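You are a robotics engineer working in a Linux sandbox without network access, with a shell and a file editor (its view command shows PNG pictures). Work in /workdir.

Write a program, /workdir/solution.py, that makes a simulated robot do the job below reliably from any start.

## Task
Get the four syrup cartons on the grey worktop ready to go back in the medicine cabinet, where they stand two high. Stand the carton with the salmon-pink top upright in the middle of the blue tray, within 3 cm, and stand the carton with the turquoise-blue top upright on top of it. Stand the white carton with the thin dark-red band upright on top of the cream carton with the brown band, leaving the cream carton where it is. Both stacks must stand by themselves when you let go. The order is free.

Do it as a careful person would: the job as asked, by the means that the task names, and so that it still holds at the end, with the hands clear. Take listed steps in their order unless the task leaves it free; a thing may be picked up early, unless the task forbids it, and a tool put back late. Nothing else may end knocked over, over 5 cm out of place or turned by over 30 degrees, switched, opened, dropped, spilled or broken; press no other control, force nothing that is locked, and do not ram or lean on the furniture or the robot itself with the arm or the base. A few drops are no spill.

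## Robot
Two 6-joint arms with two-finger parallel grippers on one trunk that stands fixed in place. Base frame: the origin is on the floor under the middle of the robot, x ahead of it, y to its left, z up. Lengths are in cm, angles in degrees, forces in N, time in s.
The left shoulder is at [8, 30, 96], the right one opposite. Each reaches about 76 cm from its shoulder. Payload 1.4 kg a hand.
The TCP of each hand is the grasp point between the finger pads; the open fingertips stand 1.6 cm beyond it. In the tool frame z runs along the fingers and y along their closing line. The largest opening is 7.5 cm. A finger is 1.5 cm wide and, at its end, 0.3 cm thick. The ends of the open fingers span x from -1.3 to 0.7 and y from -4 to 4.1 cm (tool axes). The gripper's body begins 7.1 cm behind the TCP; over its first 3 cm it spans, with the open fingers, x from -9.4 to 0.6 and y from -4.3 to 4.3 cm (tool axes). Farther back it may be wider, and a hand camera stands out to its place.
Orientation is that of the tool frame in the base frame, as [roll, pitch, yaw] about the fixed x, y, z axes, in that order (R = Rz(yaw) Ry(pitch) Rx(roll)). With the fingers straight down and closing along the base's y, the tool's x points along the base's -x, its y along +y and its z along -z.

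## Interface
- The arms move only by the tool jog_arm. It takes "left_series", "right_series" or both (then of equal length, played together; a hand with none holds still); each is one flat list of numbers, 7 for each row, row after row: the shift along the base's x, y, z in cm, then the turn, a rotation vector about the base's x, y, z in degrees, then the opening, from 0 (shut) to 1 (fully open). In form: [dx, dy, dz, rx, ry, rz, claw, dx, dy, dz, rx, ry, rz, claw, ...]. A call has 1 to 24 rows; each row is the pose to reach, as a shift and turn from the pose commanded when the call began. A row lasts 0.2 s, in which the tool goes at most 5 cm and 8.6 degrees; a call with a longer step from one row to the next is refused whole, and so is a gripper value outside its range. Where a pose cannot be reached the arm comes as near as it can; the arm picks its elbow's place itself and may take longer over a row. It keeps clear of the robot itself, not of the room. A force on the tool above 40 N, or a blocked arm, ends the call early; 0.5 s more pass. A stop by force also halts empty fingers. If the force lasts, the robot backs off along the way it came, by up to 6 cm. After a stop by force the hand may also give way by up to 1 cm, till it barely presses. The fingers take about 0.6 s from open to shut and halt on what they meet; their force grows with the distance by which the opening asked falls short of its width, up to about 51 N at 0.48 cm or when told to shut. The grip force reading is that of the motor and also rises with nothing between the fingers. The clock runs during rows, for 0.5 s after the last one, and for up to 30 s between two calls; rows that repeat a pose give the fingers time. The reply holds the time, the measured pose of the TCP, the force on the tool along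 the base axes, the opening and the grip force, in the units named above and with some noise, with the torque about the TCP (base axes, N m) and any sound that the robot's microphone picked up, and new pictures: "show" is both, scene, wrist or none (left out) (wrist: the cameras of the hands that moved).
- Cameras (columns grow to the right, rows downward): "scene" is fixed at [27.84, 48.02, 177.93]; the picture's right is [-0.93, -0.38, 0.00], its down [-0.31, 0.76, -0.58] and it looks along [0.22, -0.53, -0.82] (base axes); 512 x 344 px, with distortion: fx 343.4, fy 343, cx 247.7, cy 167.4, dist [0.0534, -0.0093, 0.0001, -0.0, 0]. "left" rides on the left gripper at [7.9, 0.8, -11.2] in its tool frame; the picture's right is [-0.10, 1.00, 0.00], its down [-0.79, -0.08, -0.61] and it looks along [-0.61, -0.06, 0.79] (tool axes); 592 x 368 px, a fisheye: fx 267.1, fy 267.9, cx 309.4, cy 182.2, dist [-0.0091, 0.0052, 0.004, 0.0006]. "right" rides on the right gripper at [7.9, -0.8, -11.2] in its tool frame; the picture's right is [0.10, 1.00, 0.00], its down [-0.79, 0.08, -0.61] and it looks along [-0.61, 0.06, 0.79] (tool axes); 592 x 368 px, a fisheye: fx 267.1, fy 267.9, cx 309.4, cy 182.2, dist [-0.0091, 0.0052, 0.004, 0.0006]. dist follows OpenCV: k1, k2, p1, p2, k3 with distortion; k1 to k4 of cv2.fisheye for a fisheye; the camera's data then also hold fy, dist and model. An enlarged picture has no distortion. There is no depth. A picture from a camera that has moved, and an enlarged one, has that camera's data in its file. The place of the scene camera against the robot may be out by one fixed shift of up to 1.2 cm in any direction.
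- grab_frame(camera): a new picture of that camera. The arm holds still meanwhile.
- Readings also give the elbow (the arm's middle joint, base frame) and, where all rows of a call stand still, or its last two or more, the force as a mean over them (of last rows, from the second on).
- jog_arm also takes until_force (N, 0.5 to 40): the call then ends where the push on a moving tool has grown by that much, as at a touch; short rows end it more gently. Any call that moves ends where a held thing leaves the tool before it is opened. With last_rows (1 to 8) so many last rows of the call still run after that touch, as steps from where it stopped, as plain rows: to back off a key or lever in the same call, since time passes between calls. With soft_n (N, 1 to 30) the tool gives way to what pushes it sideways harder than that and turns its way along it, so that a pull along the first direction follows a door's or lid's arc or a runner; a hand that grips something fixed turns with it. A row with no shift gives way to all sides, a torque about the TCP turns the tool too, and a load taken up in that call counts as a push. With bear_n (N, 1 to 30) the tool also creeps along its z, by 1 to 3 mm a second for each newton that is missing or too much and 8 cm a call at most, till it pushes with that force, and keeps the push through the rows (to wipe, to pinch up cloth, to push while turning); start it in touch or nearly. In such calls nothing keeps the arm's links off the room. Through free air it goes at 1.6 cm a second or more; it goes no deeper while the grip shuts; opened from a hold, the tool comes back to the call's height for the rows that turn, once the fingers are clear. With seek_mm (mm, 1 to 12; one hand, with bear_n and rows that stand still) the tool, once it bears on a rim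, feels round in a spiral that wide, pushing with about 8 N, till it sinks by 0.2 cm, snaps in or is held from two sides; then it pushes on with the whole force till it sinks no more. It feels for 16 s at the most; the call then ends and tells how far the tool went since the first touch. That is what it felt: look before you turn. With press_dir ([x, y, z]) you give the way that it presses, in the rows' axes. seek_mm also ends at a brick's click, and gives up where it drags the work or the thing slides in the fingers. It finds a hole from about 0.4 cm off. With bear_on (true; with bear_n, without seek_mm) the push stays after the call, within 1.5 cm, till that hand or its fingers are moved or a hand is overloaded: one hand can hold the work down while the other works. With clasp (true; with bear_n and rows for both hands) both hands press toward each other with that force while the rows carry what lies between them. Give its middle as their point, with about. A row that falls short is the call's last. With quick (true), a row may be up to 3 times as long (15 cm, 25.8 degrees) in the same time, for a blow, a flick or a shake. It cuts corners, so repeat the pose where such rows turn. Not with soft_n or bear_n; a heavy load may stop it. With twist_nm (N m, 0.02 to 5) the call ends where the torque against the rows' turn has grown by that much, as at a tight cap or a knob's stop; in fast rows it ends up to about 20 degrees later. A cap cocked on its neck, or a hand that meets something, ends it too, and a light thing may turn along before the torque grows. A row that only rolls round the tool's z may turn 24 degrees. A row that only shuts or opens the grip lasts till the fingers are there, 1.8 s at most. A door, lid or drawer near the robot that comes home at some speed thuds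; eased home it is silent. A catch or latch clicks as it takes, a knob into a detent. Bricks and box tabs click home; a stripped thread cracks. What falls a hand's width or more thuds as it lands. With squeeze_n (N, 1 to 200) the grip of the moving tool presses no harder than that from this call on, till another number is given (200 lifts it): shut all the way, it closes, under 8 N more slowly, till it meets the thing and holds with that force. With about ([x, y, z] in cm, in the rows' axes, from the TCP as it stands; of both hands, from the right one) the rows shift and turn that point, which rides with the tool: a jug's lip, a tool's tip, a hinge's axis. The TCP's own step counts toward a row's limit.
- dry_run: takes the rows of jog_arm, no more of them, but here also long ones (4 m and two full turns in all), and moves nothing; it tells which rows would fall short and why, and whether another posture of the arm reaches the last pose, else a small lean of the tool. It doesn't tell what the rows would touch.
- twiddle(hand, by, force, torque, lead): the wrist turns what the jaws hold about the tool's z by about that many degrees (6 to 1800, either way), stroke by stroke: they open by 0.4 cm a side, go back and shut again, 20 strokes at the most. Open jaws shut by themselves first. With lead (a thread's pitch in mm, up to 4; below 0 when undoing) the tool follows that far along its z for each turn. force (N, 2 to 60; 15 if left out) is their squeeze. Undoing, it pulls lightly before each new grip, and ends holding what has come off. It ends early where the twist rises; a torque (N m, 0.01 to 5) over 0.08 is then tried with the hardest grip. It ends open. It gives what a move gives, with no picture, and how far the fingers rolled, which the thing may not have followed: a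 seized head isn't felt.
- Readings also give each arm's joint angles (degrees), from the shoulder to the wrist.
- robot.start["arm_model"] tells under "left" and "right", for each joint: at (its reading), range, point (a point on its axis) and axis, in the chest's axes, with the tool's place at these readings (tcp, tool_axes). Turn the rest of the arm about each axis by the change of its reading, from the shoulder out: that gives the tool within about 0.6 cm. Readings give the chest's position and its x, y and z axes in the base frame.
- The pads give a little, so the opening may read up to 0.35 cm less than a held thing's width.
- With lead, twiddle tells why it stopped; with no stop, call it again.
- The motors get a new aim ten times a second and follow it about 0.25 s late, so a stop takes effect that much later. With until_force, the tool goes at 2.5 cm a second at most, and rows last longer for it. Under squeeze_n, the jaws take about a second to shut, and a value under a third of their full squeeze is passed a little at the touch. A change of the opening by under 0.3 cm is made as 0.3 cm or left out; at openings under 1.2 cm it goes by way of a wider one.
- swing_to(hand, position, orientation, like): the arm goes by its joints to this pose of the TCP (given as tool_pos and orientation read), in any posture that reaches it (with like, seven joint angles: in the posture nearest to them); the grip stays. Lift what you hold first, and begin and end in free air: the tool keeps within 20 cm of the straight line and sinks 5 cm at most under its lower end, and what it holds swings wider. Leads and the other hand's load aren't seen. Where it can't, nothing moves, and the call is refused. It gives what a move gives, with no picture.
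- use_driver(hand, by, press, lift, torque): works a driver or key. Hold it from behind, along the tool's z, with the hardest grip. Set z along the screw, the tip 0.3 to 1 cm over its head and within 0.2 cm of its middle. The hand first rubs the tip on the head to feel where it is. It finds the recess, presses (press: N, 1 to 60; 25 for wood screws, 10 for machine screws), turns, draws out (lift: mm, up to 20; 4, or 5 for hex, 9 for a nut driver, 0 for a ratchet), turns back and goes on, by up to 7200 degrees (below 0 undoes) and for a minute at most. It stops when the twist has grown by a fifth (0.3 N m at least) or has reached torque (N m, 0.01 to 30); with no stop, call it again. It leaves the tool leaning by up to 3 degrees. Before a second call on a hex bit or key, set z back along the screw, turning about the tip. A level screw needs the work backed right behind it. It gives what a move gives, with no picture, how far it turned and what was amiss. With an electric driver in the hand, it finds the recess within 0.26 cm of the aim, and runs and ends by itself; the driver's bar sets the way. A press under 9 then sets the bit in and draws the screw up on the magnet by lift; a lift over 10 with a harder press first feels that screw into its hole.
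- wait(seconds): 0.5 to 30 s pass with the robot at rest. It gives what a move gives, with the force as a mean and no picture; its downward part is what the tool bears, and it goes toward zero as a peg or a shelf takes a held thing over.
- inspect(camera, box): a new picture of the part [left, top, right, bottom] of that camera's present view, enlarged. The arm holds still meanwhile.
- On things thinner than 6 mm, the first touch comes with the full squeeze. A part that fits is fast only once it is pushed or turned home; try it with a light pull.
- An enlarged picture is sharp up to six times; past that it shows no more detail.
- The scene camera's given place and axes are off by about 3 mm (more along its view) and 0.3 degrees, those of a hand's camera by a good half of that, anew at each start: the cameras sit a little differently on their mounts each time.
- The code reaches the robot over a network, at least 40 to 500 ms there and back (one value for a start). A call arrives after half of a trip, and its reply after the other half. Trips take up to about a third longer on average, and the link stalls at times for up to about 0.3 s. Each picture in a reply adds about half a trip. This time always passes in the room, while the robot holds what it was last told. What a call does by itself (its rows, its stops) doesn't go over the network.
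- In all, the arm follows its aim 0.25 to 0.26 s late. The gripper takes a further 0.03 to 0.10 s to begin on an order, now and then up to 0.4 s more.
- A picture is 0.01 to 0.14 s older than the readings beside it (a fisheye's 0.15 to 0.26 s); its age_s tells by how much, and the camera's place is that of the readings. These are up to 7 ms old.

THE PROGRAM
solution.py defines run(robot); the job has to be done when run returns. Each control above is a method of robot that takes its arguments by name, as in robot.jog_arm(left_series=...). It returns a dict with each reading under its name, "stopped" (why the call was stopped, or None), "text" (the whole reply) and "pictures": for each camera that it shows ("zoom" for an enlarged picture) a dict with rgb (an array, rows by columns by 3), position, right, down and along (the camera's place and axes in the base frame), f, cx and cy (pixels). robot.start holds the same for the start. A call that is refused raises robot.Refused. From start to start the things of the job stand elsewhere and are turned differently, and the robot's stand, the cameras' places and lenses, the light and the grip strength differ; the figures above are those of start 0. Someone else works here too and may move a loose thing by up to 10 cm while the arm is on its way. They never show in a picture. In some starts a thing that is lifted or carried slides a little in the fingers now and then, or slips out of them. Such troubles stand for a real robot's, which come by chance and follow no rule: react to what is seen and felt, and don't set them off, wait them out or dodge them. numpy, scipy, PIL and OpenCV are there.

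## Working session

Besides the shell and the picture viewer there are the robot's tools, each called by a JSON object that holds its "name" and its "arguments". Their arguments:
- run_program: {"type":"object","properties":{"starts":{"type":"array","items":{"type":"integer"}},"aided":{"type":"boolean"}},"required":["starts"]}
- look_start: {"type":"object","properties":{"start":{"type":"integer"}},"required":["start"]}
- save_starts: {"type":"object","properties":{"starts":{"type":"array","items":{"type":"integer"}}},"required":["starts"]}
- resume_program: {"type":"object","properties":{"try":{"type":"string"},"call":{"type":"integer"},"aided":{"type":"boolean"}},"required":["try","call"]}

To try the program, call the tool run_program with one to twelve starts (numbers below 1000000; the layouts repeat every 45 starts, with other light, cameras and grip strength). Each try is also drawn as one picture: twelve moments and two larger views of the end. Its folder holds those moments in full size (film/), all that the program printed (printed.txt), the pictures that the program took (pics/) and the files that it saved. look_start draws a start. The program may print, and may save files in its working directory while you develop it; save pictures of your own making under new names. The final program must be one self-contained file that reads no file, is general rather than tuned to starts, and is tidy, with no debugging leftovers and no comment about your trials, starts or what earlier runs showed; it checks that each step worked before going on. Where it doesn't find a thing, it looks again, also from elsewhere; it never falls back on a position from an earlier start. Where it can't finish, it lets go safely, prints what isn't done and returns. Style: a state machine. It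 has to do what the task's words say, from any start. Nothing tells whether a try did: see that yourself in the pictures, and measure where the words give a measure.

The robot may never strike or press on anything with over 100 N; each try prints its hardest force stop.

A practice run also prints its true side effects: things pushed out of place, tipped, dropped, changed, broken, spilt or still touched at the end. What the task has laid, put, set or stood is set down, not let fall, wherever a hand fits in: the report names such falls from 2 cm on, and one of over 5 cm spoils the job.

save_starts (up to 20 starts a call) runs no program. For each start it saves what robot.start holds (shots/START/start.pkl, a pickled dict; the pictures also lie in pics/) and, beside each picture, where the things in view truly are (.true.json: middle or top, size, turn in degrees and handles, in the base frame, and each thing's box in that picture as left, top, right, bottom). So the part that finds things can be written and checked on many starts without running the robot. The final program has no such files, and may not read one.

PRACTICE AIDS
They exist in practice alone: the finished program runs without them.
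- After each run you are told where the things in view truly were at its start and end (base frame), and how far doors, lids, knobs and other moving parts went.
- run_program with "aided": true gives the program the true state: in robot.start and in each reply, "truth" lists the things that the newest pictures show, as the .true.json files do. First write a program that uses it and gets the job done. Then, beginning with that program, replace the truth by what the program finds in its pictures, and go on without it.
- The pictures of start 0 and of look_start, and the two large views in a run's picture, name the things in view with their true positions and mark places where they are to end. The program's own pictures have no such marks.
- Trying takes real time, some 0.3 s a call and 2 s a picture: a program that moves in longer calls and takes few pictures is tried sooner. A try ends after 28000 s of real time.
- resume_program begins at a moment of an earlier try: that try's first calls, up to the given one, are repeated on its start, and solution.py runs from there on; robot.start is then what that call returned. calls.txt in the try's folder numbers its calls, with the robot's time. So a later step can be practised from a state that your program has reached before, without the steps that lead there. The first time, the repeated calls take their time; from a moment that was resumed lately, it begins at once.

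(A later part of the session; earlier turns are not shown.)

```bash
cd /workdir && cat src/f_rig.py src/g_job.py; cat dev/hooks.py
```

```text
# ---------------------------------------------------------------- moving and looking

SQUEEZE = 20


class Trouble(Exception):
    """A step didn't go as planned."""


class Rig:
    """The robot's arms and cameras; all that they report is passed on to the belief."""

    def __init__(self, robot):
        self.robot, self.belief = robot, Belief()
        self.claw = dict.fromkeys(SIDES, 1.0)
        self.readings = {}
        self.note(robot.start)
        self.lenses = {camera: View(camera, picture) for camera, picture in robot.start["pictures"].items()}
        self.mounts = {side: np.linalg.inv(self.belief.read[side]) @ self.lenses[side].given for side in SIDES}

    def note(self, reply):
        self.readings.update(reply)
        for side in SIDES:
            axes = Rotation.from_euler("xyz", self.readings[f"{side}_orientation"], degrees=True).as_matrix()
            self.belief.arm_read(side, frame(self.readings[f"{side}_tool_pos"], axes))
        return reply

    def opening(self, side):
        return self.readings[f"{side}_opening"]

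    def grips(self, side, name):
        return self.claw[side] == 0 and abs(self.opening(side) - 2 * HALF[name][0]) < 0.7

    def jog(self, side, rows, **options):
        series = np.c_[rows, np.full(len(rows), self.claw[side])].ravel().tolist()
        try:
            stopped = self.note(self.robot.jog_arm(**{f"{side}_series": series}, **options))["stopped"]
        except self.robot.Refused as refusal:
            raise Trouble(f"the {side} arm refused a move: {refusal}") from refusal
        if stopped:
            raise Trouble(f"the {side} arm stopped: {stopped}")
        name = self.belief.load(side)
        if name and self.claw[side] == 0 and not self.grips(side, name):
            raise Trouble(f"the {name} carton has slipped out")

    def set_fingers(self, side, opening):
        self.claw[side] = opening / OPENING
        self.jog(side, np.zeros((4, 6)), squeeze_n=SQUEEZE)

    def follow(self, side, poses, step=3.5):
        """Lead the tool through the poses. Rows count from its reading, so its sag carries over."""
        path = drawn_in(side, self.belief.reading_for(side, np.asarray(poses)), 0.05)
        for stroke in strokes(np.concatenate([self.belief.read[side][None], path]), step):
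            rows = offset(self.belief.read[side], stroke)
            self.jog(side, np.vstack([rows, rows[-1], rows[-1]]))

    def settle(self, side, pose, within, tries=4):
        """Take up what the soft joints leave of a move."""
        for _ in range(tries):
            if differ(self.belief.tool(side), pose) > within:
                self.follow(side, [pose], 1.0)

    def rise(self, side, height):
        self.follow(side, lifted(side, self.belief.tool(side), np.linspace(0, height, 5)[1:]), 1.5)

    def travel(self, side, end):
        """Take the tool, with what it holds, over everything to a pose; higher while a thing is missing."""
        floor = WORKTOP + (2 * HALF["pink"][2] if self.belief.missing() else 0)
        for _ in range(3):
            world, start, name = self.belief.world(), self.belief.tool(side), self.belief.load(side)
            load = apply(np.linalg.inv(start) @ world[name], lattice(HALF[name])) if name else []
            path, clear = route(side, start, end, obstacles(world, side, name), self.opening(side), load, floor)
            if clear < 0.3:
                raise Trouble(f"the {side} arm has no free way")
            self.follow(side, path)
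            if differ(self.belief.tool(side), end) < 4:
                return
        raise Trouble(f"the {side} arm didn't arrive")

    def park(self, side):
        if differ(self.belief.tool(side), PARKED[side]) > 6:
            self.travel(side, PARKED[side])

    def touch_down(self, side, landing):
        """Lower the tool toward a pose in short steps, until it sinks no more because its load is borne."""
        stalls = 0
        for _ in range(24):
            tool = self.belief.tool(side)
            height = tool[2, 3] - landing[2, 3]
            if stalls >= (3 if height < 0.7 else 6) or height < -1.5:
                break
            aim = self.belief.reading_for(side, lifted(side, landing, max(height - 0.5, 0)))
            row = np.clip(0.7 * offset(self.belief.read[side], aim), -2, 2)
            row[2] = -0.5
            self.jog(side, np.array([row / 2, row, row]))
            stalls = stalls + 1 if tool[2, 3] - self.belief.tool(side)[2, 3] < 0.17 else 0
        if stalls < 3 or abs(height) > 1.5:
            raise Trouble("the carton didn't touch down where it should")

    def aimed(self, view):
        view.pose = self.belief.camera(view)
        return view

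    def lens(self, camera):
        """A camera's full view from where it is now, to tell what it would show."""
        if camera in SIDES:
            self.lenses[camera].given = self.belief.read[camera] @ self.mounts[camera]
        return self.aimed(self.lenses[camera])

    def grab(self, camera):
        return self.aimed(View(camera, self.note(self.robot.grab_frame(camera=camera))["pictures"][camera]))

    def zoom(self, camera, points):
        """An enlarged picture that holds the points, as far as the camera sees them."""
        lens = self.lens(camera)
        size, spots = np.array(lens.image.shape[1::-1]), lens.pixels(points)
        low, high = np.clip([spots.min(0), spots.max(0)], 0, size)
        extent = size * np.clip(((high - low) / size).max() + 0.06, 1 / 6, 1)
        if extent[0] > 0.7 * size[0]:
            return self.grab(camera)
        corner = np.clip((low + high - extent) / 2, 0, size - extent)
        box = np.r_[corner, corner + extent].astype(int).tolist()
        return self.aimed(View(camera, self.note(self.robot.inspect(camera=camera, box=box))["pictures"]["zoom"]))

    def outline(self, *names):
        return np.concatenate([apply(self.belief.pose(name), lattice(HALF[name])) for name in names])

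    def hide(self, view, name, pose=None):
        """Mask in a view what lies before a thing, or before anything if its pose isn't given."""
        arms = [arm_spheres(side, self.belief.tool(side), self.opening(side)) for side in SIDES]
        world = {other: place for other, place in self.belief.world().items() if other != name}
        if pose is None:
            world.pop("tray", None)
        self.aimed(view).cover(arms, solids(world), np.inf if pose is None else view.distance(pose[:3, 3]))

    def shown(self, view, name):
        """The area of a carton that a view should show."""
        pose = self.belief.pose(name)
        self.hide(view, name, pose)
        return likeness(view, name, pose[None])[1][0]

    def measure(self, view, name):
        """Fit a carton where it is expected: True if it is there, False if not, None if that can't be told."""
        area = self.shown(view, name)
        if area < 8:
            return None
        expected, _, spread = self.belief.expect(view, name)
        spread += np.diag([0.1, 0.1, 0.1, 1, 1, 1]) ** 2
        fit = refine(view, name, expected, expected, 2 * spread)
        if fit.quality < 0.45:
            start = sift(view, name, scatter(expected[None], 2 * spread, 1500), spread / 8, 1)[0]
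            fit = max(fit, refine(view, name, start, expected, 2 * spread), key=lambda fit: fit.area)
        if fit.quality > 0.28 and fit.area > 4:
            return self.belief.take(view, name, fit)
        return False if area > 14 else None

    def measure_tray(self, view):
        self.hide(view, "tray")
        fit = fit_tray(view, self.belief.world().get("tray"))
        if fit is None or fit.quality < 0.7:
            return None
        if "tray" in self.belief.missing():
            self.belief.put("tray", fit.pose, RESTING)
        return self.belief.take(view, "tray", fit)

    def review(self, view):
        """Measure all known cartons in a view, the largest first."""
        names = [name for name in SIZES if name not in self.belief.missing()]
        return {name: self.measure(view, name) for name in sorted(names, key=lambda name: -self.shown(view, name))}

    def look(self, camera, *names):
        """Review a picture: of the named cartons, enlarged, unless they are hidden; else a full one."""
        if not names:
            return self.review(self.grab(camera))
        if max(self.shown(self.lens(camera), name) for name in names) < 8:
            return {}
        return self.review(self.zoom(camera, self.outline(*names)))

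    def identify(self, camera, name, pose):
        """Look closely at a place where a carton may be, and take it into the belief if it is there."""
        view = self.zoom(camera, apply(pose, lattice(HALF[name] + 1)))
        self.hide(view, name, pose)
        spread = np.diag([0.6, 0.6, 0.3, 0.5, 0.5, 8]) ** 2
        starts = [sift(view, name, scatter(turned[None], spread, 300), spread / 8, 1)[0] for turned in pose @ QUARTERS]
        fit = max((refine(view, name, start, start, spread) for start in starts), key=lambda fit: fit.area)
        if fit.quality < 0.45 or fit.area < 12:
            return False
        height = surface(self.belief.world(), support_of(self.belief.world(), name, fit.pose))
        self.belief.put(name, rested(fit.pose, name, height), RESTING * [2, 2, 1, 1, 1, 1])
        if not self.belief.take(view, name, fit):
            self.belief.forget(name)
        return name not in self.belief.missing()

    def find(self, view, name):
        """Search a view for a carton that stands on the worktop, in the tray or on another carton."""
        self.hide(view, name)
        standing = frame(UP * (WORKTOP + HALF[name][2]))
        world = self.belief.world()
        poses = [proposals(view, name, standing)]
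        poses += [frame([*world[other][:2, 3], surface(world, other) + HALF[name][2]]) @ spin(2, np.arange(0, 360, 6))
                  for other in SIZES if other in world and not self.belief.holder[other]]
        best = sift(view, name, np.concatenate(poses), np.diag([0.25, 0.25, 0, 0, 0, 5]) ** 2, 3)
        return any(self.identify(view.camera, name, pose)
                   for pose, score in zip(best, likeness(view, name, best)[0]) if score > 0.15)


# ---------------------------------------------------------------- the state machine

MOST_SETBACKS = 7
HOVER = 4.5


class Job:
    """Each state is a method that does one step, checks it, and returns the next state."""

    def __init__(self, robot):
        self.rig = Rig(robot)
        self.belief = self.rig.belief
        self.move, self.planned, self.worktop = None, {}, None
        self.setbacks = 0

    def run(self):
        state = self.clear_view
        while state:
            try:
                state = state()
            except Trouble as trouble:
                print(f"Setback: {trouble}")
                self.setbacks += 1
                state = self.recover if self.setbacks < MOST_SETBACKS else self.give_up

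    # ------------------------------------------------------------ what the states share

    def holding(self):
        return self.move is not None and self.belief.load(self.move.side) is not None

    def gripping_pose(self):
        return self.belief.pose(self.move.name) @ self.move.grip

    def measured_grip(self):
        return np.linalg.inv(self.belief.pose(self.move.name)) @ self.belief.tool(self.move.side)

    def target(self):
        """The planned target, kept in its place on the support as that is now seen."""
        if self.move.support is None:
            return self.move.target
        shift = offset(self.planned[self.move.support], self.belief.pose(self.move.support))
        return moved(self.move.target, shift * [1, 1, 1, 0, 0, 0])

    def landing_pose(self):
        return self.target() @ self.measured_grip()

    def stack(self):
        return [name for name in (self.move.name, self.move.support) if name in SIZES]

    def judge(self, *reviews):
        """Forget the things that a picture misses and none shows in place; that is a setback."""
        gone = [name for name in HALF if any(review.get(name) is False for review in reviews)
                and not any(review.get(name) for review in reviews) and not self.belief.holder[name]]
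        gone = [name for name in gone if name == "tray" or not self.rig.look("scene", name).get(name)]
        for name in gone:
            self.belief.forget(name)
        if gone:
            raise Trouble(f"not where it was: {', '.join(gone)}")

    def overview(self):
        view = self.rig.zoom("scene", self.rig.outline(*HALF))
        return {**self.rig.review(view), "tray": self.rig.measure_tray(view)}

    def free_opening(self, tool):
        name, side = self.move.name, self.move.side
        return finger_opening(side, name, tool, obstacles(self.belief.world(), side, name))

    # ------------------------------------------------------------ the states

    def clear_view(self):
        for side in SIDES:
            x, y, z = self.belief.read[side][:3, 3]
            self.rig.follow(side, [frame([x, y, max(z, 102)]) @ tool_axes(84, 0), PARKED[side]])
        return self.survey

    def survey(self):
        for camera in ("scene", *SIDES):
            view = self.rig.grab(camera)
            if camera in SIDES:
                self.rig.review(view)
            elif "tray" in self.belief.missing():
                self.rig.measure_tray(view)
            for name in SIZES:
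                if name in self.belief.missing():
                    self.rig.find(view, name)
            if camera == "scene" and "tray" in self.belief.missing():
                self.rig.measure_tray(view)
        if self.belief.missing():
            for side in SIDES:
                self.rig.park(side)
            raise Trouble(f"not found: {', '.join(self.belief.missing())}")
        if self.worktop is None:
            self.worktop = known_worktop(self.belief.world())
        return self.choose

    def choose(self):
        self.planned = self.belief.world()
        if self.holding():
            self.move.grip = self.measured_grip()
        elif len(finished(self.planned)) == len(GOALS):
            return self.verify
        moves = plan(self.planned, self.worktop, self.move if self.holding() else None)
        if not moves:
            raise Trouble("no way was found to go on")
        self.move = moves[0]
        self.rig.park(OTHER[self.move.side])
        return self.carry if self.holding() else self.approach

    def approach(self):
        name, side = self.move.name, self.move.side
        depth = HALF[name][2] - self.move.grip[2, 3]
        self.rig.travel(side, lifted(side, self.gripping_pose(), depth + HOVER))
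        self.judge(self.rig.look(side), self.rig.look("scene", name), self.overview())
        self.rig.set_fingers(side, self.free_opening(self.gripping_pose()))
        self.rig.settle(side, lifted(side, self.gripping_pose(), depth + 2.5), 0.3)
        self.rig.follow(side, lifted(side, self.gripping_pose(), np.linspace(depth + 2.5, 0, 4)), 1.2)
        return self.grasp

    def grasp(self):
        name, side = self.move.name, self.move.side
        self.judge(self.rig.look(side))
        self.rig.settle(side, self.gripping_pose(), 0.5, 2)
        self.rig.set_fingers(side, 0)
        if not self.rig.grips(side, name):
            raise Trouble(f"the fingers didn't close on the {name} carton")
        self.belief.put(name, self.belief.pose(name), IN_HAND, side)
        self.rig.rise(side, 3.5)
        self.rig.look(side)
        return self.choose

    def carry(self):
        name, side = self.move.name, self.move.side
        self.rig.travel(side, lifted(side, self.landing_pose(), HOVER + 0.5))
        self.belief.loosen(self.belief.part[name], IN_HAND)
        self.judge(self.rig.look(side), self.rig.look("scene", *self.stack()),
                   self.rig.look(OTHER[side], *self.stack()), self.overview())
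        return self.set_down

    def set_down(self):
        name, side = self.move.name, self.move.side
        self.rig.follow(side, [lifted(side, self.landing_pose(), 2.5)], 1.2)
        self.rig.settle(side, lifted(side, self.landing_pose(), 2.0), 0.6, 2)
        self.rig.touch_down(side, self.landing_pose())
        self.judge(self.rig.look(side), self.rig.look("scene", *self.stack()))
        return self.release

    def release(self):
        name, side = self.move.name, self.move.side
        world = self.belief.world()
        self.rig.set_fingers(side, self.free_opening(self.belief.tool(side)))
        self.belief.put(name, rested(world[name], name, surface(world, self.move.support)), RESTING * 0.7)
        self.rig.look(side)
        self.rig.rise(side, 7)
        self.judge(self.rig.look("scene", *self.stack()))
        return self.choose

    def verify(self):
        for side in SIDES:
            self.rig.park(side)
        self.judge(self.overview(), self.rig.look("scene", "pink", "turquoise"), self.rig.look("scene", "white", "cream"))
        if len(finished(self.belief.world())) < len(GOALS):
            raise Trouble("a carton is out of place")
        print("Both stacks stand.")

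    def recover(self):
        for side in SIDES:
            name = self.belief.load(side)
            if name and not self.rig.grips(side, name):
                self.belief.forget(name)
            if self.rig.claw[side] == 0 and not self.belief.load(side):
                self.rig.set_fingers(side, OPENING)
        if self.move and self.belief.tool(self.move.side)[2, 3] < 104 + 11 * self.holding():
            self.rig.rise(self.move.side, 6)
        return self.survey

    def give_up(self):
        print("Not done:", ", ".join(sorted(set(GOALS) - finished(self.belief.world()))))


def run(robot):
    Job(robot).run()
# ======================= development hooks =======================
import builtins, pickle, time, traceback, functools, copy
np.set_printoptions(precision=2, suppress=True, linewidth=200, floatmode='fixed')
_f = open('log.txt', 'w'); _LOG = []; _TRUTH = {}; _FITS = []; _G = {}; _SNAP = []
_NAMES = {'vitamin C syrup carton': 'pink', 'multivitamin carton': 'turquoise', 'allergy syrup carton': 'white', 'cough syrup carton': 'cream', 'blue stock tray': 'tray'}
def say(*a): builtins.print(*a, file=_f, flush=True)
def print(*a): say('PRINT', *a); builtins.print(*a)
def _truth(r):
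    for t in r.get('truth', []):
        if t['name'] in _NAMES:
            n = _NAMES[t['name']]; old = _TRUTH.get(n); _TRUTH[n] = dict(t, call=len(_LOG) - 1)
class _Spy:
    def __init__(s, robot): s.r = robot; s.start = robot.start; s.Refused = robot.Refused; _truth(s.start); _LOG.append(('start', {}, s.start))
    def __getattr__(s, name):
        def call(**k):
            try: r = getattr(s.r, name)(**k)
            except s.r.Refused as e: say('REFUSED', name, e); raise
            _LOG.append((name, k, r)); _truth(r); n = len(_LOG) - 1
            if name == 'jog_arm':
                for h in SIDES:
                    if h + '_series' in k:
                        rows = np.reshape(k[h + '_series'], (-1, 7)); R = lambda r: frame(r[h + '_tool_pos'], Rotation.from_euler('xyz', r[h + '_orientation'], degrees=True).as_matrix())
                        old = _G['job'].belief.read[h]; e = offset(moved(old, rows[-1, :6]), R(r))
                        extra = [l for l in r['text'].split('\n') if l and 'joints allow' not in l and not l.startswith(('left_', 'right_', 't:', 'chest', 'truth'))]
                        say(f"  #{n} t{r['t']} {h[0]} {len(rows)}r d{rows[-1, :3]} -> {R(r)[:3, 3]} err{e[:3]} {np.linalg.norm(e[3:]):.1f}deg sl{inverse(h, R(r))[1]:.2f} F{np.array(r[h + '_ft_force'])} o{r[h + '_opening']} g{r[h + '_gripper_force']}", {a: b for a, b in k.items() if 'series' not in a and a != 'squeeze_n'} or '', r['stopped'] or '', ' / '.join(extra)[:300])
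            else: say(f'  #{n} {name}', k)
            return r
        return call
def _hook(owner, name, after):
    f = getattr(owner, name) if owner else globals()[name]
    @functools.wraps(f)
    def g(*a, **k):
        t0 = time.process_time(); r = f(*a, **k); _G['dt'] = time.process_time() - t0; after(r, *a, **k); return r
    setattr(owner, name, g) if owner else globals().__setitem__(name, g)
def _err(name):
    b = _G['job'].belief
    if name not in _TRUTH or name not in b.anchor: return ''
    t = _TRUTH[name]; p = np.array(t.get('centre', t.get('top'))); T = b.pose(name); e = T[:3, 3] - p
    return f" T{'' if t['call'] == len(_LOG) - 1 else '(old)'} err{e[:2] if name == 'tray' else e}" + (f" tilt={t['tilt']}" if t.get('tilt') else '')
def _after_refine(fit, view, name, *a): _G.setdefault('fits', []).append(fit); _FITS.append((len(_LOG) - 1, view.camera, name, view.pose.copy(), fit.pose, fit.quality, fit.area))
def _fits():
    return ' '.join(f'q{f.quality:.2f}/{f.area:.0f}' for f in _G.pop('fits', []))
_take = Belief.take
def _take2(s, view, name, fit):
    expected, _, spread = s.expect(view, name); r = _take(s, view, name, fit)
    _G['innov'] = f"innov{offset(expected, fit.pose)} sd{np.sqrt(np.diag(spread))[:3]}" + ('' if r else ' GATED'); return r
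Belief.take = _take2
_measure = Rig.measure
def _measure2(rig, view, name):
    if not _SNAP or _SNAP[-1][0] != len(_LOG) - 1: _SNAP.append((len(_LOG) - 1, view.camera, copy.deepcopy(rig.belief.__dict__), {k: v for k, v in rig.readings.items() if 'opening' in k}))
    return _measure(rig, view, name)
Rig.measure = _measure2
def _after_measure(r, rig, view, name, *a):
    if r is None and not _G.get('fits'): return
    b = rig.belief; hand = ''
    if b.holder.get(name): T = np.linalg.inv(b.pose(name)) @ b.tool(b.holder[name]); hand = f' grip{T[:3, 3]} p{np.degrees(np.arcsin(-T[2, 2])):.1f} tilt{tilt(b.pose(name)):.1f} low{lowest(b.pose(name), HALF[name]):.2f}'
    say(f"     {view.camera} {name} {r} {_fits()} {_G.pop('innov', '')}{hand}{_err(name)}")
def _show(m):
    return f"{m.name[:2]} {m.side[0]} c{m.cost:.0f} p{np.degrees(np.arcsin(-m.grip[2, 2])):.0f} s{np.hypot(*m.grip[:2, 3]):.1f} b{HALF[m.name][2] - m.grip[2, 3]:.1f} l{tilt(m.target):.0f} {m.support}{m.target[:2, 3]}"
_hook(None, 'refine', _after_refine)
_hook(Rig, 'measure', _after_measure)
_hook(Rig, 'identify', lambda r, rig, cam, name, pose, *a: say(f"     identify {cam} {name} at{pose[:3, 3]} tilt{tilt(pose):.0f} {r} {_fits()} {_G.pop('innov', '')}{_err(name)}"))
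_hook(None, 'fit_tray', lambda f, *a: _G.__setitem__('tray', f and f'q{f.quality:.2f} {f.pose[:2, 3]}'))
_hook(Rig, 'measure_tray', lambda r, rig, view: say(f"     tray {view.camera} {r} {_G.pop('tray', '')} {_G.pop('innov', '')}{_err('tray')}"))
_hook(None, 'plan', lambda ms, *a, **k: say('  PLAN', ms if not ms else ' | '.join(map(_show, ms)), f"{_G['dt']:.1f}s"))
_hook(None, 'route', lambda r, *a: say(f"  route clear {r[1]:.1f} top {r[0][:, 2, 3].max():.0f} {_G['dt']:.1f}s"))
_init = Trouble.__init__
Trouble.__init__ = lambda s, *a: (say('TROUBLE', *a), _init(s, *a))[1]
def _state(name):
    f = getattr(Job, name)
    @functools.wraps(f)
    def g(s): say('==', name, s.move.name if s.move else ''); return f(s)
    setattr(Job, name, g)
for _n in ('clear_view survey choose approach grasp carry set_down release check verify finish recover give_up look_round').split():
    if hasattr(Job, _n): _state(_n)
def run(robot):
    job = _G['job'] = Job(_Spy(robot)); t0 = time.process_time()
    try: job.run()
    except Exception: say(traceback.format_exc()); builtins.print(traceback.format_exc()[-600:])
    finally:
        say('END cpu', round(time.process_time() - t0), 'calls', len(_LOG), {n: T[:3, 3] for n, T in job.belief.world().items()})
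        for e in _LOG:
            for p in e[2].get('pictures', {}).values(): p['jpg'] = cv2.imencode('.jpg', p.pop('rgb'), [cv2.IMWRITE_JPEG_QUALITY, 95])[1]
        pickle.dump((_LOG, _FITS, _SNAP), open('log.pkl', 'wb'))
```

```bash
cd /workdir/dev && cat digest.py brief.sh rp.py common.py t_plan.py t_search.py | head -150; ls ../runs | tail -30
```

```text
import pickle,sys,glob,re,numpy as np
np.set_printoptions(precision=1,suppress=True,floatmode='fixed')
N={'vitamin C syrup carton':'pink','multivitamin carton':'turquoise','allergy syrup carton':'white','cough syrup carton':'cream','blue stock tray':'tray'}
for path in sorted(sum((glob.glob(f'/workdir/runs/{a}*') for a in sys.argv[1:]),[])):
    LOG=pickle.load(open(path+'/log.pkl','rb'))[0]; txt=open(path+'/log.txt').read().split('\n')
    state={}; cur=('start','')
    for l in txt:
        if l.startswith('=='): cur=tuple((l.split()+[''])[1:3])
        m=re.match(r'\s+#(\d+)',l)
        if m: state[int(m[1])]=cur
    last={}; ev=[]; busy={}
    for i,(n,k,r) in enumerate(LOG):
        st=state.get(i,('start',''))
        if st[0] in('grasp','carry','set_down','release'): busy[st[1]]=i
        for t in r.get('truth',[]):
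            if t['name'] not in N: continue
            nm=N[t['name']]; p=np.array(t.get('centre',t.get('top')))
            if nm=='tray': p[2]=0
            if nm in last and busy.get(nm,-1)<last[nm][1] and np.linalg.norm(p-last[nm][0])>0.25: ev.append(f"{nm[:4]}{p-last[nm][0]}#{last[nm][1]}-{i}{st[0][:4]}")
            if t.get('tilt',0)>20 and (nm not in last or last[nm][2]<=20): ev.append(f'{nm} TILT{t["tilt"]}#{i}')
            last[nm]=(p,i,t.get('tilt',0))
    B={a:np.array(eval(b)) for a,b in re.findall(r"'(\w+)': array\((\[[^]]*\])",txt[-2])}
    d=lambda W,a,b: np.linalg.norm((W[a]-W[b])[:2]) if a in W and b in W else -1
    T={a:b[0] for a,b in last.items()}
    e=(B['pink']-B['tray']-T['pink']+T['tray'])[:2] if all(a in W for a in('pink','tray') for W in (B,T)) else ''
    sl=[float(re.search(r' sl(-?[\d.]+)',l)[1]) for l in txt if ' sl' in l and l.startswith('  #') and state[int(re.match(r'\s+#(\d+)',l)[1])][0]=='set_down']
    print(path.split('/')[-1].replace('_start',':'),f"n{len(LOG)} pk{d(T,'pink','tray'):.1f}({d(B,'pink','tray'):.1f}){e} tu{d(T,'turquoise','pink'):.1f} wh{d(T,'white','cream'):.1f} sl{min(sl+[99]):.1f}",' '.join(ev),'|'.join(l[8:40] for l in txt if l.startswith('TROUBLE')))
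#!/bin/bash
# condensed log: brief.sh run [from-pattern] [to-pattern]
sed -e 's/innov\[[^]]*\] sd\[[^]]*\]//; s/ F\[[^]]*\]//; s/\[ \+/[/g; s/  */ /g' /workdir/runs/$1/log.txt | grep -v -e 'inspect' -e 'grab_frame' | cut -c1-${W:-170}
from replay import *
import copy
np.set_printoptions(precision=2,suppress=True,linewidth=200,floatmode='fixed')
NAMES={'vitamin C syrup carton':'pink','multivitamin carton':'turquoise','allergy syrup carton':'white','cough syrup carton':'cream','blue stock tray':'tray'}
def full(path):
    LOG,FITS,SNAP=pickle.load(open(f'/workdir/runs/{path}/log.pkl','rb'))
    return LOG,FITS,SNAP
def rig_at(LOG,snap):
    i,cam,b,rd=snap
    rig=Rig.__new__(Rig); rig.belief=Belief(); rig.belief.__dict__.update(copy.deepcopy(b)); rig.readings=dict(rd)
    p=dict(picture_of(LOG,i,cam)); p['rgb']=cv2.imdecode(p['jpg'],1)
    return rig,rig.aimed(View(cam,p))
def truth_at(LOG,i): return {NAMES[t['name']]:t for t in LOG[i][2].get('truth',[]) if t['name'] in NAMES}
def faces_image(view,name,pose,res=24):
    out=[]
    for f in PRINTS[name]:
        if f.facing(pose,view.eye)<.2: continue
        n=np.rint(f.size*res).astype(int); a,b=np.meshgrid(*((np.arange(k)+.5)/k-.5 for k in n))
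        P=apply(pose,f.centre+np.stack([a,b],-1)*f.size@[f.right,f.down]); uv=view.pixels(P)
        im=cv2.remap(view.picture['rgb'],uv,None,cv2.INTER_CUBIC); fr=cv2.remap(view.free,uv,None,cv2.INTER_NEAREST)
        lg=np.log(im.astype(np.float32)+10); lg=lg-cv2.GaussianBlur(lg.mean(2),(0,0),20)[...,None]; im=np.uint8(np.clip(170*np.exp(1.5*lg),0,255)); im[fr==0,1]//=2
        lg=np.pad(f.colours,((1,1),(1,1),(0,0)),'edge')@np.linalg.inv(np.float32([[0.33, 1, -0.5], [0.34, -1, -0.5], [0.33, 0, 1]])); lg=cv2.resize(lg,n.tolist(),interpolation=cv2.INTER_CUBIC); lg=lg-cv2.GaussianBlur(lg.mean(2),(0,0),20)[...,None]
        both=np.hstack([im,np.uint8(np.clip(170*np.exp(1.5*lg),0,255))]); out.append(np.pad(both,((0,int(11.5*res)-len(both)),(0,6),(0,0))))
    return np.hstack(out)
import pickle, json, numpy as np, cv2
def load(s):
    d=pickle.load(open(f'/workdir/shots/{s}/start.pkl','rb'))
    T={}
    for c in ('left','right','scene'):
        for t in json.load(open(f'/workdir/shots/{s}/pics/000_{c}.true.json'))['things']:
            T[t['name']]=t
    return d,T
def save(n,im): cv2.imwrite(f'/workdir/view/{n}.png',np.ascontiguousarray(im[...,::-1]))
import glob,sys
def runlog(path): return pickle.load(open(path+'/log.pkl','rb'))
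def truth_of(log):
    T={}
    for e in log:
        for t in e[1].get('truth',[]): T.setdefault(t['name'],t)
    return T
def tile(ims,n,size=None):
    size=size or (ims[0].shape[1],ims[0].shape[0])
    ims=[cv2.resize(i,size,interpolation=cv2.INTER_AREA) if (i.shape[1],i.shape[0])!=size else i for i in ims]
    while len(ims)%n: ims.append(np.zeros_like(ims[0]))
    return np.vstack([np.hstack(ims[i:i+n]) for i in range(0,len(ims),n)])
from t_search import *
def show(m,W):
    t=m.target@m.grip; return f"{m.name[:2]} {m.side[0]} c{m.cost:.0f} p{np.degrees(np.arctan2(-m.grip[2,2],-m.grip[2,0])):.0f} s{np.hypot(*m.grip[:2,3]):.1f} b{HALF[m.name][2]-m.grip[2,3]:.1f} l{tilt(m.target):.0f} k{inverse(m.side,t)[1]:.1f}"+(f" o{apart(rested(m.target,m.name,0),W['tray']):.1f}" if m.support=='tray' else '')+('' if m.support else f' STOP{m.target[:2,3].round()}')
if __name__=='__main__':
  for s in eval(sys.argv[1]):
    W=truth_world(load(s)[1]); t0=time.time(); d=float(sys.argv[2])
    ms=Planner(known_worktop(W),dict.fromkeys(SIDES,d)).plan(W,None) or []
    print(s,f'{sum(m.cost for m in ms):.0f}',' | '.join(show(m,W) for m in ms if m.name!='white' or m.cost>3),f'{time.time()-t0:.0f}s',flush=True)
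import os; os.environ['OMP_NUM_THREADS']='1'
from common import *
from sol import *
import time
np.set_printoptions(precision=2,suppress=True,linewidth=170)
NAMES={'vitamin C syrup carton':'pink','multivitamin carton':'turquoise','allergy syrup carton':'white','cough syrup carton':'cream'}
def truth_world(T):
    W={NAMES[k]:frame(t['centre'],turn([0,0,t['yaw']])) for k,t in T.items() if k in NAMES}
    t=T['blue stock tray']; p=t.get('top',t.get('centre')); W['tray']=frame([p[0],p[1],89.5],turn([0,0,t['yaw']+(90 if t['size'][0]<t['size'][1] else 0)]))
    return W
def readpose(r,h): return frame(r[h+'_tool_pos'],Rotation.from_euler('xyz',r[h+'_orientation'],degrees=True).as_matrix())
if __name__=='__main__':
  rng=np.random.default_rng(0); errs=pickle.load(open('scene_err.pkl','rb'))
  for path in sorted(glob.glob('../runs/00[67]_*')):
    L=runlog(path); W=truth_world(truth_of(L))
    for tag,r,_ in L:
        if 'left_tool_pos' in r: last=r
        if tag!='start' and 'scene' in r.get('pictures',{}): break
    v=View('scene',r['pictures']['scene']); v.cover([arm_spheres(h,readpose(last,h),7.5) for h in SIDES],[])
    x=errs[path]; v.pose=moved(v.given,-x[:6])
    t0=time.time(); f=fit_tray(v); e=offset(W['tray'],f.pose); print(path[-11:],'tray',e[:2],round((e[5]+90)%180-90,1),round(f.quality,2),f.area,round(time.time()-t0,2),end=' | ')
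    for n in SIZES:
        t0=time.time(); P=frame(field(1.5)[:,None]+UP*(WORKTOP+HALF[n][2]),turn(np.outer(np.arange(0,360,22.5),UP))).reshape(-1,4,4)
        B=sift(v,n,P,np.diag([.5,.5,0,0,0,8.])**2,3,rng); s=likeness(v,n,np.array(B+[W[n]]),.5)[0]
        print(n[:2],[f'{apart(b,W[n]):.1f}/{offset(b,W[n])[5]:.0f}' for b in B[:1]],s,end=' ')
    print(round(time.time()-t0,2))
010_start33
010_start37
010_start40
010_start42
010_start44
010_start7
011_start0
011_start1
011_start11
011_start12
011_start13
011_start2
011_start4
011_start8
012_start12
013_start12
014_start12
015_start10
015_start14
015_start15
015_start18
015_start28
015_start30
015_start33
015_start35
015_start41
015_start43
015_start44
015_start9
016_start44
```

```bash
cd /workdir/dev && W=150 ./brief.sh 015_start15 | awk '/== set_down/{f=1} /== choose/{f=0} f' | head -90
```

```text
== set_down white
 #50 t76.2 l 4r d[-0.32 -0.02 -1.11] -> [49.68 1.64 107.15] err[0.06 0.00 0.06] 0.3deg sl2.83 o4.59 g19.2 
 #51 t77.3 l 3r d[-0.04 -0.00 -0.50] -> [49.64 1.68 106.60] err[0.00 0.04 -0.05] 0.3deg sl3.27 o4.59 g19.8 
 #52 t78.5 l 3r d[-0.02 -0.03 -0.50] -> [49.55 1.67 106.13] err[-0.07 0.02 0.03] 0.2deg sl3.62 o4.59 g19.7 
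 #53 t79.6 l 3r d[0.04 -0.02 -0.50] -> [49.65 1.62 105.75] err[0.06 -0.03 0.12] 0.2deg sl3.81 o4.59 g20.3 
 #54 t80.8 l 3r d[-0.03 0.02 -0.50] -> [49.59 1.64 105.11] err[-0.03 0.00 -0.14] 0.4deg sl4.05 o4.59 g19.4 
 #55 t82.0 l 3r d[0.01 0.00 -0.50] -> [49.57 1.61 104.58] err[-0.03 -0.03 -0.03] 0.1deg sl4.47 o4.59 g19.9 
 #56 t83.1 l 3r d[0.03 0.02 -0.50] -> [49.56 1.72 104.59] err[-0.04 0.09 0.51] 0.5deg sl4.77 o4.59 g20.1 
 #57 t84.3 l 3r d[0.03 -0.05 -0.50] -> [49.56 1.66 104.59] err[-0.03 -0.01 0.50] 1.1deg sl5.05 o4.59 g20.4 
 #58 t85.4 l 3r d[0.03 -0.01 -0.50] -> [49.58 1.64 104.58] err[-0.01 -0.01 0.49] 0.6deg sl4.90 o4.59 g19.8 
 left pink True q0.58/24 T err[0.72 0.26 -0.01]
 left turquoise True q0.71/28 T err[0.67 0.24 0.01]
 left white True q0.79/22 grip[0.04 -0.03 2.42] p44.5 tilt1.1 low97.69 T err[0.84 0.30 -0.01] tilt=1
 scene cream True q0.93/22 T err[0.69 0.22 0.06]
 scene white True q0.61/9 grip[0.05 -0.03 2.43] p44.5 tilt1.1 low97.66 T err[0.83 0.27 -0.04] tilt=1
 scene pink True q0.89/10 T err[0.72 0.26 -0.01]
== release white
 #61 t87.9 l 4r d[0.00 0.00 0.00] -> [49.56 1.66 104.57] err[-0.02 0.02 -0.01] 0.1deg sl4.93 o7.47 g0.3 
 left pink True q0.57/24 T err[0.73 0.26 -0.02]
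 left turquoise True q0.71/28 T err[0.67 0.23 0.01]
 left white True q0.79/24 T err[0.78 0.37 0.06]
 #63 t90.7 l 10r d[-1.35 1.00 7.01] -> [48.88 2.26 110.64] err[0.67 -0.40 -0.94] 0.5deg sl1.37 o7.47 g0.2 
 scene white True q0.76/20 T err[0.79 0.32 0.06]
 scene cream True q0.92/22 T err[0.70 0.23 0.06]
 scene pink True q0.89/10 T err[0.73 0.26 -0.01]
== set_down pink
 #81 t120.2 r 8r d[1.10 0.17 -3.17] -> [76.59 -9.71 96.35] err[-0.04 -0.00 -1.20] 0.9deg sl0.94 o4.37 g19.9 
 #82 t121.5 r 4r d[0.22 0.06 0.70] -> [76.92 -9.64 97.23] err[0.11 0.01 0.18] 0.4deg sl0.73 o4.37 g19.5 
 #83 t122.7 r 3r d[0.00 0.02 -0.50] -> [76.93 -9.60 97.12] err[0.01 0.02 0.39] 0.1deg sl0.68 o4.37 g19.5 
 #84 t123.9 r 3r d[0.02 -0.00 -0.50] -> [76.93 -9.55 97.22] err[-0.02 0.05 0.60] 0.6deg sl0.77 o4.37 g19.2 
 #85 t125.0 r 3r d[-0.00 -0.05 -0.50] -> [76.96 -9.72 96.37] err[0.03 -0.12 -0.35] 0.3deg sl0.77 o4.37 g19.3 
 #86 t126.2 r 3r d[0.19 0.14 -0.50] -> [77.09 -9.60 95.66] err[-0.06 -0.02 -0.21] 0.5deg sl0.66 o4.37 g19.5 
 #87 t127.3 r 3r d[0.26 0.10 -0.50] -> [77.48 -9.46 95.72] err[0.13 0.04 0.56] 0.5deg sl0.47 o4.37 g19.7 
 #88 t128.5 r 3r d[-0.03 0.00 -0.50] -> [77.50 -9.44 95.70] err[0.05 0.02 0.48] 0.8deg sl0.57 o4.37 g20.0 
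 #89 t129.6 r 3r d[-0.04 -0.01 -0.50] -> [77.53 -9.46 95.67] err[0.07 -0.01 0.47] 1.1deg sl0.67 o4.37 g19.3 
== release pink
 #91 t131.3 r 4r d[0.00 0.00 0.00] -> [77.74 -9.42 95.74] err[0.21 0.04 0.07] 0.5deg sl0.57 o7.47 g0.1 
 #93 t134.0 r 10r d[-2.78 -0.85 7.00] -> [75.38 -10.17 101.48] err[0.42 0.10 -1.26] 0.2deg sl1.53 o7.47 g0.0 
== set_down turquoise
 #109 t157.3 r 5r d[0.87 0.86 -1.71] -> [75.10 -9.99 111.31] err[-0.32 -0.12 0.50] 0.3deg sl0.64 o4.5 g21.0 
 #110 t158.6 r 4r d[0.60 0.20 -1.00] -> [75.75 -9.79 109.88] err[0.05 -0.00 -0.43] 0.6deg sl0.46 o4.5 g20.8 
 #111 t159.8 r 3r d[0.32 0.11 -0.50] -> [76.22 -9.63 109.18] err[0.15 0.05 -0.20] 0.2deg sl0.36 o4.5 g20.7 
 #112 t160.9 r 3r d[0.25 0.08 -0.50] -> [76.36 -9.56 108.54] err[-0.11 -0.01 -0.14] 0.2deg sl0.44 o4.5 g20.6 
 #113 t162.1 r 3r d[0.29 0.07 -0.50] -> [76.72 -9.38 108.22] err[0.07 0.11 0.18] 0.1deg sl0.24 o4.5 g21.1 
 #114 t163.3 r 3r d[0.04 -0.06 -0.50] -> [76.80 -9.40 108.51] err[0.04 0.04 0.79] 2.2deg sl0.59 o4.5 g21.1 
 #115 t164.4 r 3r d[-0.02 -0.05 -0.50] -> [76.78 -9.33 108.01] err[-0.00 0.12 0.00] 0.3deg sl0.38 o4.5 g20.9 
 #116 t165.6 r 3r d[-0.01 -0.10 -0.50] -> [76.72 -9.44 107.96] err[-0.05 -0.01 0.45] 0.5deg sl0.50 o4.5 g20.6 
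 #117 t166.7 r 3r d[0.03 -0.02 -0.50] -> [76.74 -9.49 107.93] err[-0.01 -0.03 0.47] 0.6deg sl0.55 o4.5 g20.7 
 #118 t167.9 r 3r d[0.02 0.02 -0.50] -> [76.80 -9.37 107.91] err[0.04 0.10 0.48] 0.4deg sl0.44 o4.5 g21.0 
 right turquoise True q0.80/24 grip[0.99 -0.02 4.35] p9.2 tilt8.4 low98.53 T err[1.43 0.02 -0.20] tilt=9
 scene pink True q0.78/13 T err[0.98 0.15 -0.00]
== release turquoise
 #121 t169.8 r 4r d[0.00 0.00 0.00] -> [76.79 -9.46 107.94] err[-0.01 -0.09 0.03] 0.3deg sl0.46 o7.47 g0.0 
 right turquoise True q0.82/24 T err[1.34 -0.07 -0.00]
 #123 t172.7 r 11r d[-4.05 -1.24 6.98] -> [73.33 -10.55 113.37] err[0.59 0.15 -1.55] 0.6deg sl1.43 o7.47 g0.1 
 scene pink True q0.76/17 T err[1.08 0.26 -0.00]
```

```bash
cd /workdir/dev && cat t_find3.py t_find2.py t_deficit.py replay.py; cat ../runs/016_start44/printed.txt | head -50; cat ../solution.py
```

```text
from t_find import *
def separate(poses,scores,keep):
    poses,best=poses[np.argsort(-scores)],[]
    while len(poses) and len(best)<keep:
        best.append(poses[0]); poses=poses[apart(poses[0],poses)>3.5]
    return np.array(best)
for tag,v,W in list(first_views())[int(sys.argv[1])::2]:
    free=v.free.copy(); known={'tray':W['tray']}
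    for n in SIZES:
        P=proposals(v,n,frame(UP*(WORKTOP+HALF[n][2])))
        P=P[gap(P[:,None,:3,3]*[1,1,0]+UP*90,0,solids(known),0)>1.2]
        L=likeness(v,n,P)[0]; B=separate(P,L,14); d=apart(B,W[n])
        if d[:3].min()>2.2: print(tag,n,'d',d[:8],'L',likeness(v,n,B)[0][:8],'true',likeness(v,n,scatter(W[n][None],np.diag([.8,.8,0,0,0,3])**2,600))[0].max().round(2),likeness(v,n,W[n][None])[1])
        known[n]=W[n]
from t_find import *
import collections
def separate(poses,scores,keep):
    poses,best=poses[np.argsort(-scores)],[]
    while len(poses) and len(best)<keep:
        best.append(poses[0]); poses=poses[apart(poses[0],poses)>3.5]
    return np.array(best)
R=collections.defaultdict(list); tm=collections.Counter()
for tag,v,W in list(first_views())[int(sys.argv[1])::2]:
    free=v.free.copy(); known={'tray':W['tray']}
    for n in SIZES:
        v.cover([],solids({k:p for k,p in known.items() if k!='tray'})); v.free&=free
        P=proposals(v,n,frame(UP*(WORKTOP+HALF[n][2])))
        P=P[gap(P[:,None,:3,3]*[1,1,0]+UP*90,0,solids(known),0)>1]
        L=likeness(v,n,P)[0]; B=separate(P,L,14)
        rk=lambda B,s: ([i for i,k in enumerate(np.argsort(-np.array(s))) if apart(B[k],W[n])<2.2]+[99])[0]
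        R['raw'].append(rk(B,-np.arange(len(B))))
        t0=time.time(); sp=np.diag([.5,.5,.01,.01,.01,6])**2
        F=[refine(v,n,b,b,sp) for b in B]; tm['refine']+=time.time()-t0
        R['area'].append(rk(B,[f.area for f in F])); R['q'].append(rk(B,[f.quality for f in F])); R['lik'].append(rk(B,likeness(v,n,np.array([f.pose for f in F]))[0]))
        R['both'].append(rk(B,likeness(v,n,np.array([f.pose for f in F]))[0]+[f.quality for f in F]))
        known[n]=W[n]
for k,r in R.items(): print(k,sorted(collections.Counter(r).items()))
print(tm)
from rp import *
import glob,re
def deficit(b,side):
    way=b.pose('tray')[:3,3]-arm_base(side); yaw=np.degrees(np.arctan2(way[1],way[0]))
    pose=drawn_in(side,frame(arm_base(side)+80*unit(way*[1,1,0])+UP*10)@tool_axes(7,yaw),0.8)
    return inverse(side,pose)[1]-inverse(side,b.reading_for(side,pose))[1]
for path in sorted(glob.glob('../runs/01[15]_*')):
    LOG,FITS,SNAP=full(path[8:]); txt=open(path+'/log.txt').read().split('\n'); marks=[]; n=0; noT=[]
    for j,l in enumerate(txt):
        m=re.match(r'\s+#(\d+)',l)
        if m: n=int(m[1])
        if l.startswith(('== approach pink','== carry pink','== set_down pink','== carry turq','== release turq')): marks.append(n)
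        if l.startswith('== approach'):
            name=l.split()[2]; seg=[]
            for x in txt[j+1:]:
                if x.startswith('=='): break
                seg.append(x)
            noT.append(''.join(x.split()[0][0] for x in seg if f' {name} True' in x))
    out=[]
    for n in marks:
        s=[s for s in SNAP if s[0]>n][0]; b=Belief(); b.__dict__.update(s[2]); side=nearest_side(b.pose('tray')[:3,3]); out.append(deficit(b,side))
    print(path[12:],np.array(out),noT)
import pickle,sys,cv2,numpy as np
from common import save,tile
import sol
from sol import *
def loadrun(path):
    LOG,FITS=pickle.load(open(f'/workdir/runs/{path}/log.pkl','rb'))[:2]
    for e in LOG:
        for p in e[2].get('pictures',{}).values(): p['rgb']=cv2.imdecode(p['jpg'],1)
    return LOG,FITS
def picture_of(LOG,i,cam):
    P=LOG[i][2]['pictures']; return P['zoom'] if 'zoom' in P else P[cam]
def draw(im,view,pose,half,col=(0,255,0)):
    C=np.array(list(product((-1,1),repeat=3)))
    for i in range(8):
        for j in range(i):
            if (C[i]!=C[j]).sum()==1:
                pts=view.pixels(apply(pose,np.linspace(C[i],C[j],8)*half)); cv2.polylines(im,[np.int32(pts*16)],False,col,1,cv2.LINE_AA,4)
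if __name__=='__main__':
    LOG,FITS=loadrun(sys.argv[1]); want=eval(sys.argv[2]); ims=[]
    for i in want:
        F=[f for f in FITS if f[0]==i]
        p=picture_of(LOG,i,F[0][1]); v=View(F[0][1],p); im=p['rgb'].copy()
        for f in F:
            v.pose=f[3]; draw(im,v,f[4],HALF[f[2]],(0,255,0) if f[5]>.5 else (255,0,0))
        cv2.putText(im,str(i),(5,20),0,.6,(255,255,0),2); ims.append(im)
    save('a',tile(ims,3,(592,384)))
wait 175.6 [71.78, -8.32, 99.33] [67.5, 0.0, 17.2, 33.3] [-3.7, -1.7, 0.6] (90.6, 72.5, 1)
wait 176.9 [71.78, -8.33, 99.34] [67.6, 0.0, 17.1, 33.3] [-3.7, -0.9, -0.2] (90.6, 72.5, 1)
wait 178.2 [71.78, -8.33, 99.34] [67.6, 0.0, 17.1, 33.3] [-4.2, -1.7, 0.2] (90.6, 72.5, 1)
row 179.7 [71.38, -8.46, 95.42] [69.8, 0.0, 18.3, 34.5] [5.9, 2.1, -3.6] (88.9, 72.2, 1)
wait 181.0 [71.84, -8.35, 96.58] [69.6, 0.0, 17.7, 33.1] [5.5, 2.1, -3.2] (87.4, 71.9, 2)
wait 182.3 [71.85, -8.35, 96.58] [69.6, 0.0, 17.8, 33.0] [6.0, 2.5, -2.7] (87.4, 71.9, 2)
wait 183.6 [71.85, -8.35, 96.58] [69.6, 0.0, 17.8, 33.0] [6.4, 2.2, -2.3] (87.4, 71.9, 2)
wait 184.9 [71.84, -8.36, 96.58] [69.6, 0.0, 17.8, 33.0] [5.9, 2.3, -1.9] (87.4, 71.9, 2)
still 185.9 [71.84, -8.36, 96.58] [69.5, 0.0, 17.8, 33.0] [6.8, 2.4, -2.8] (87.4, 71.9, 2)
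still 186.9 [71.84, -8.36, 96.58] [69.5, 0.0, 17.9, 33.0] [5.3, 2.8, -2.6] (87.4, 71.9, 2)
still 187.9 [71.84, -8.36, 96.58] [69.5, 0.0, 17.9, 33.0] [5.4, 2.4, -2.5] (87.4, 71.9, 2)
import numpy as np
def show(r, tag):
    t = [t for t in r['truth'] if t['name'].startswith('vitamin')]
    print(tag, r.get('t'), r.get('right_tool_pos'), r.get('right_joint angles')[1:5], r['right_ft_force'], t and (t[0]['foot_top_z'][0], t[0]['centre'][0], t[0].get('tilt')))
def run(robot):
    robot.grab_frame(camera='scene')
    for k in range(3): show(robot.wait(seconds=0.5), 'wait')
    show(robot.jog_arm(right_series=[-.01,-.02,-.25,-.09,.08,0,0]+[-0.02,-0.04,-0.50,-0.18,0.17,-0.02,0]*2), 'row')
    for k in range(4): show(robot.wait(seconds=0.5), 'wait')
    for k in range(3): show(robot.jog_arm(right_series=[0]*7), 'still')
```

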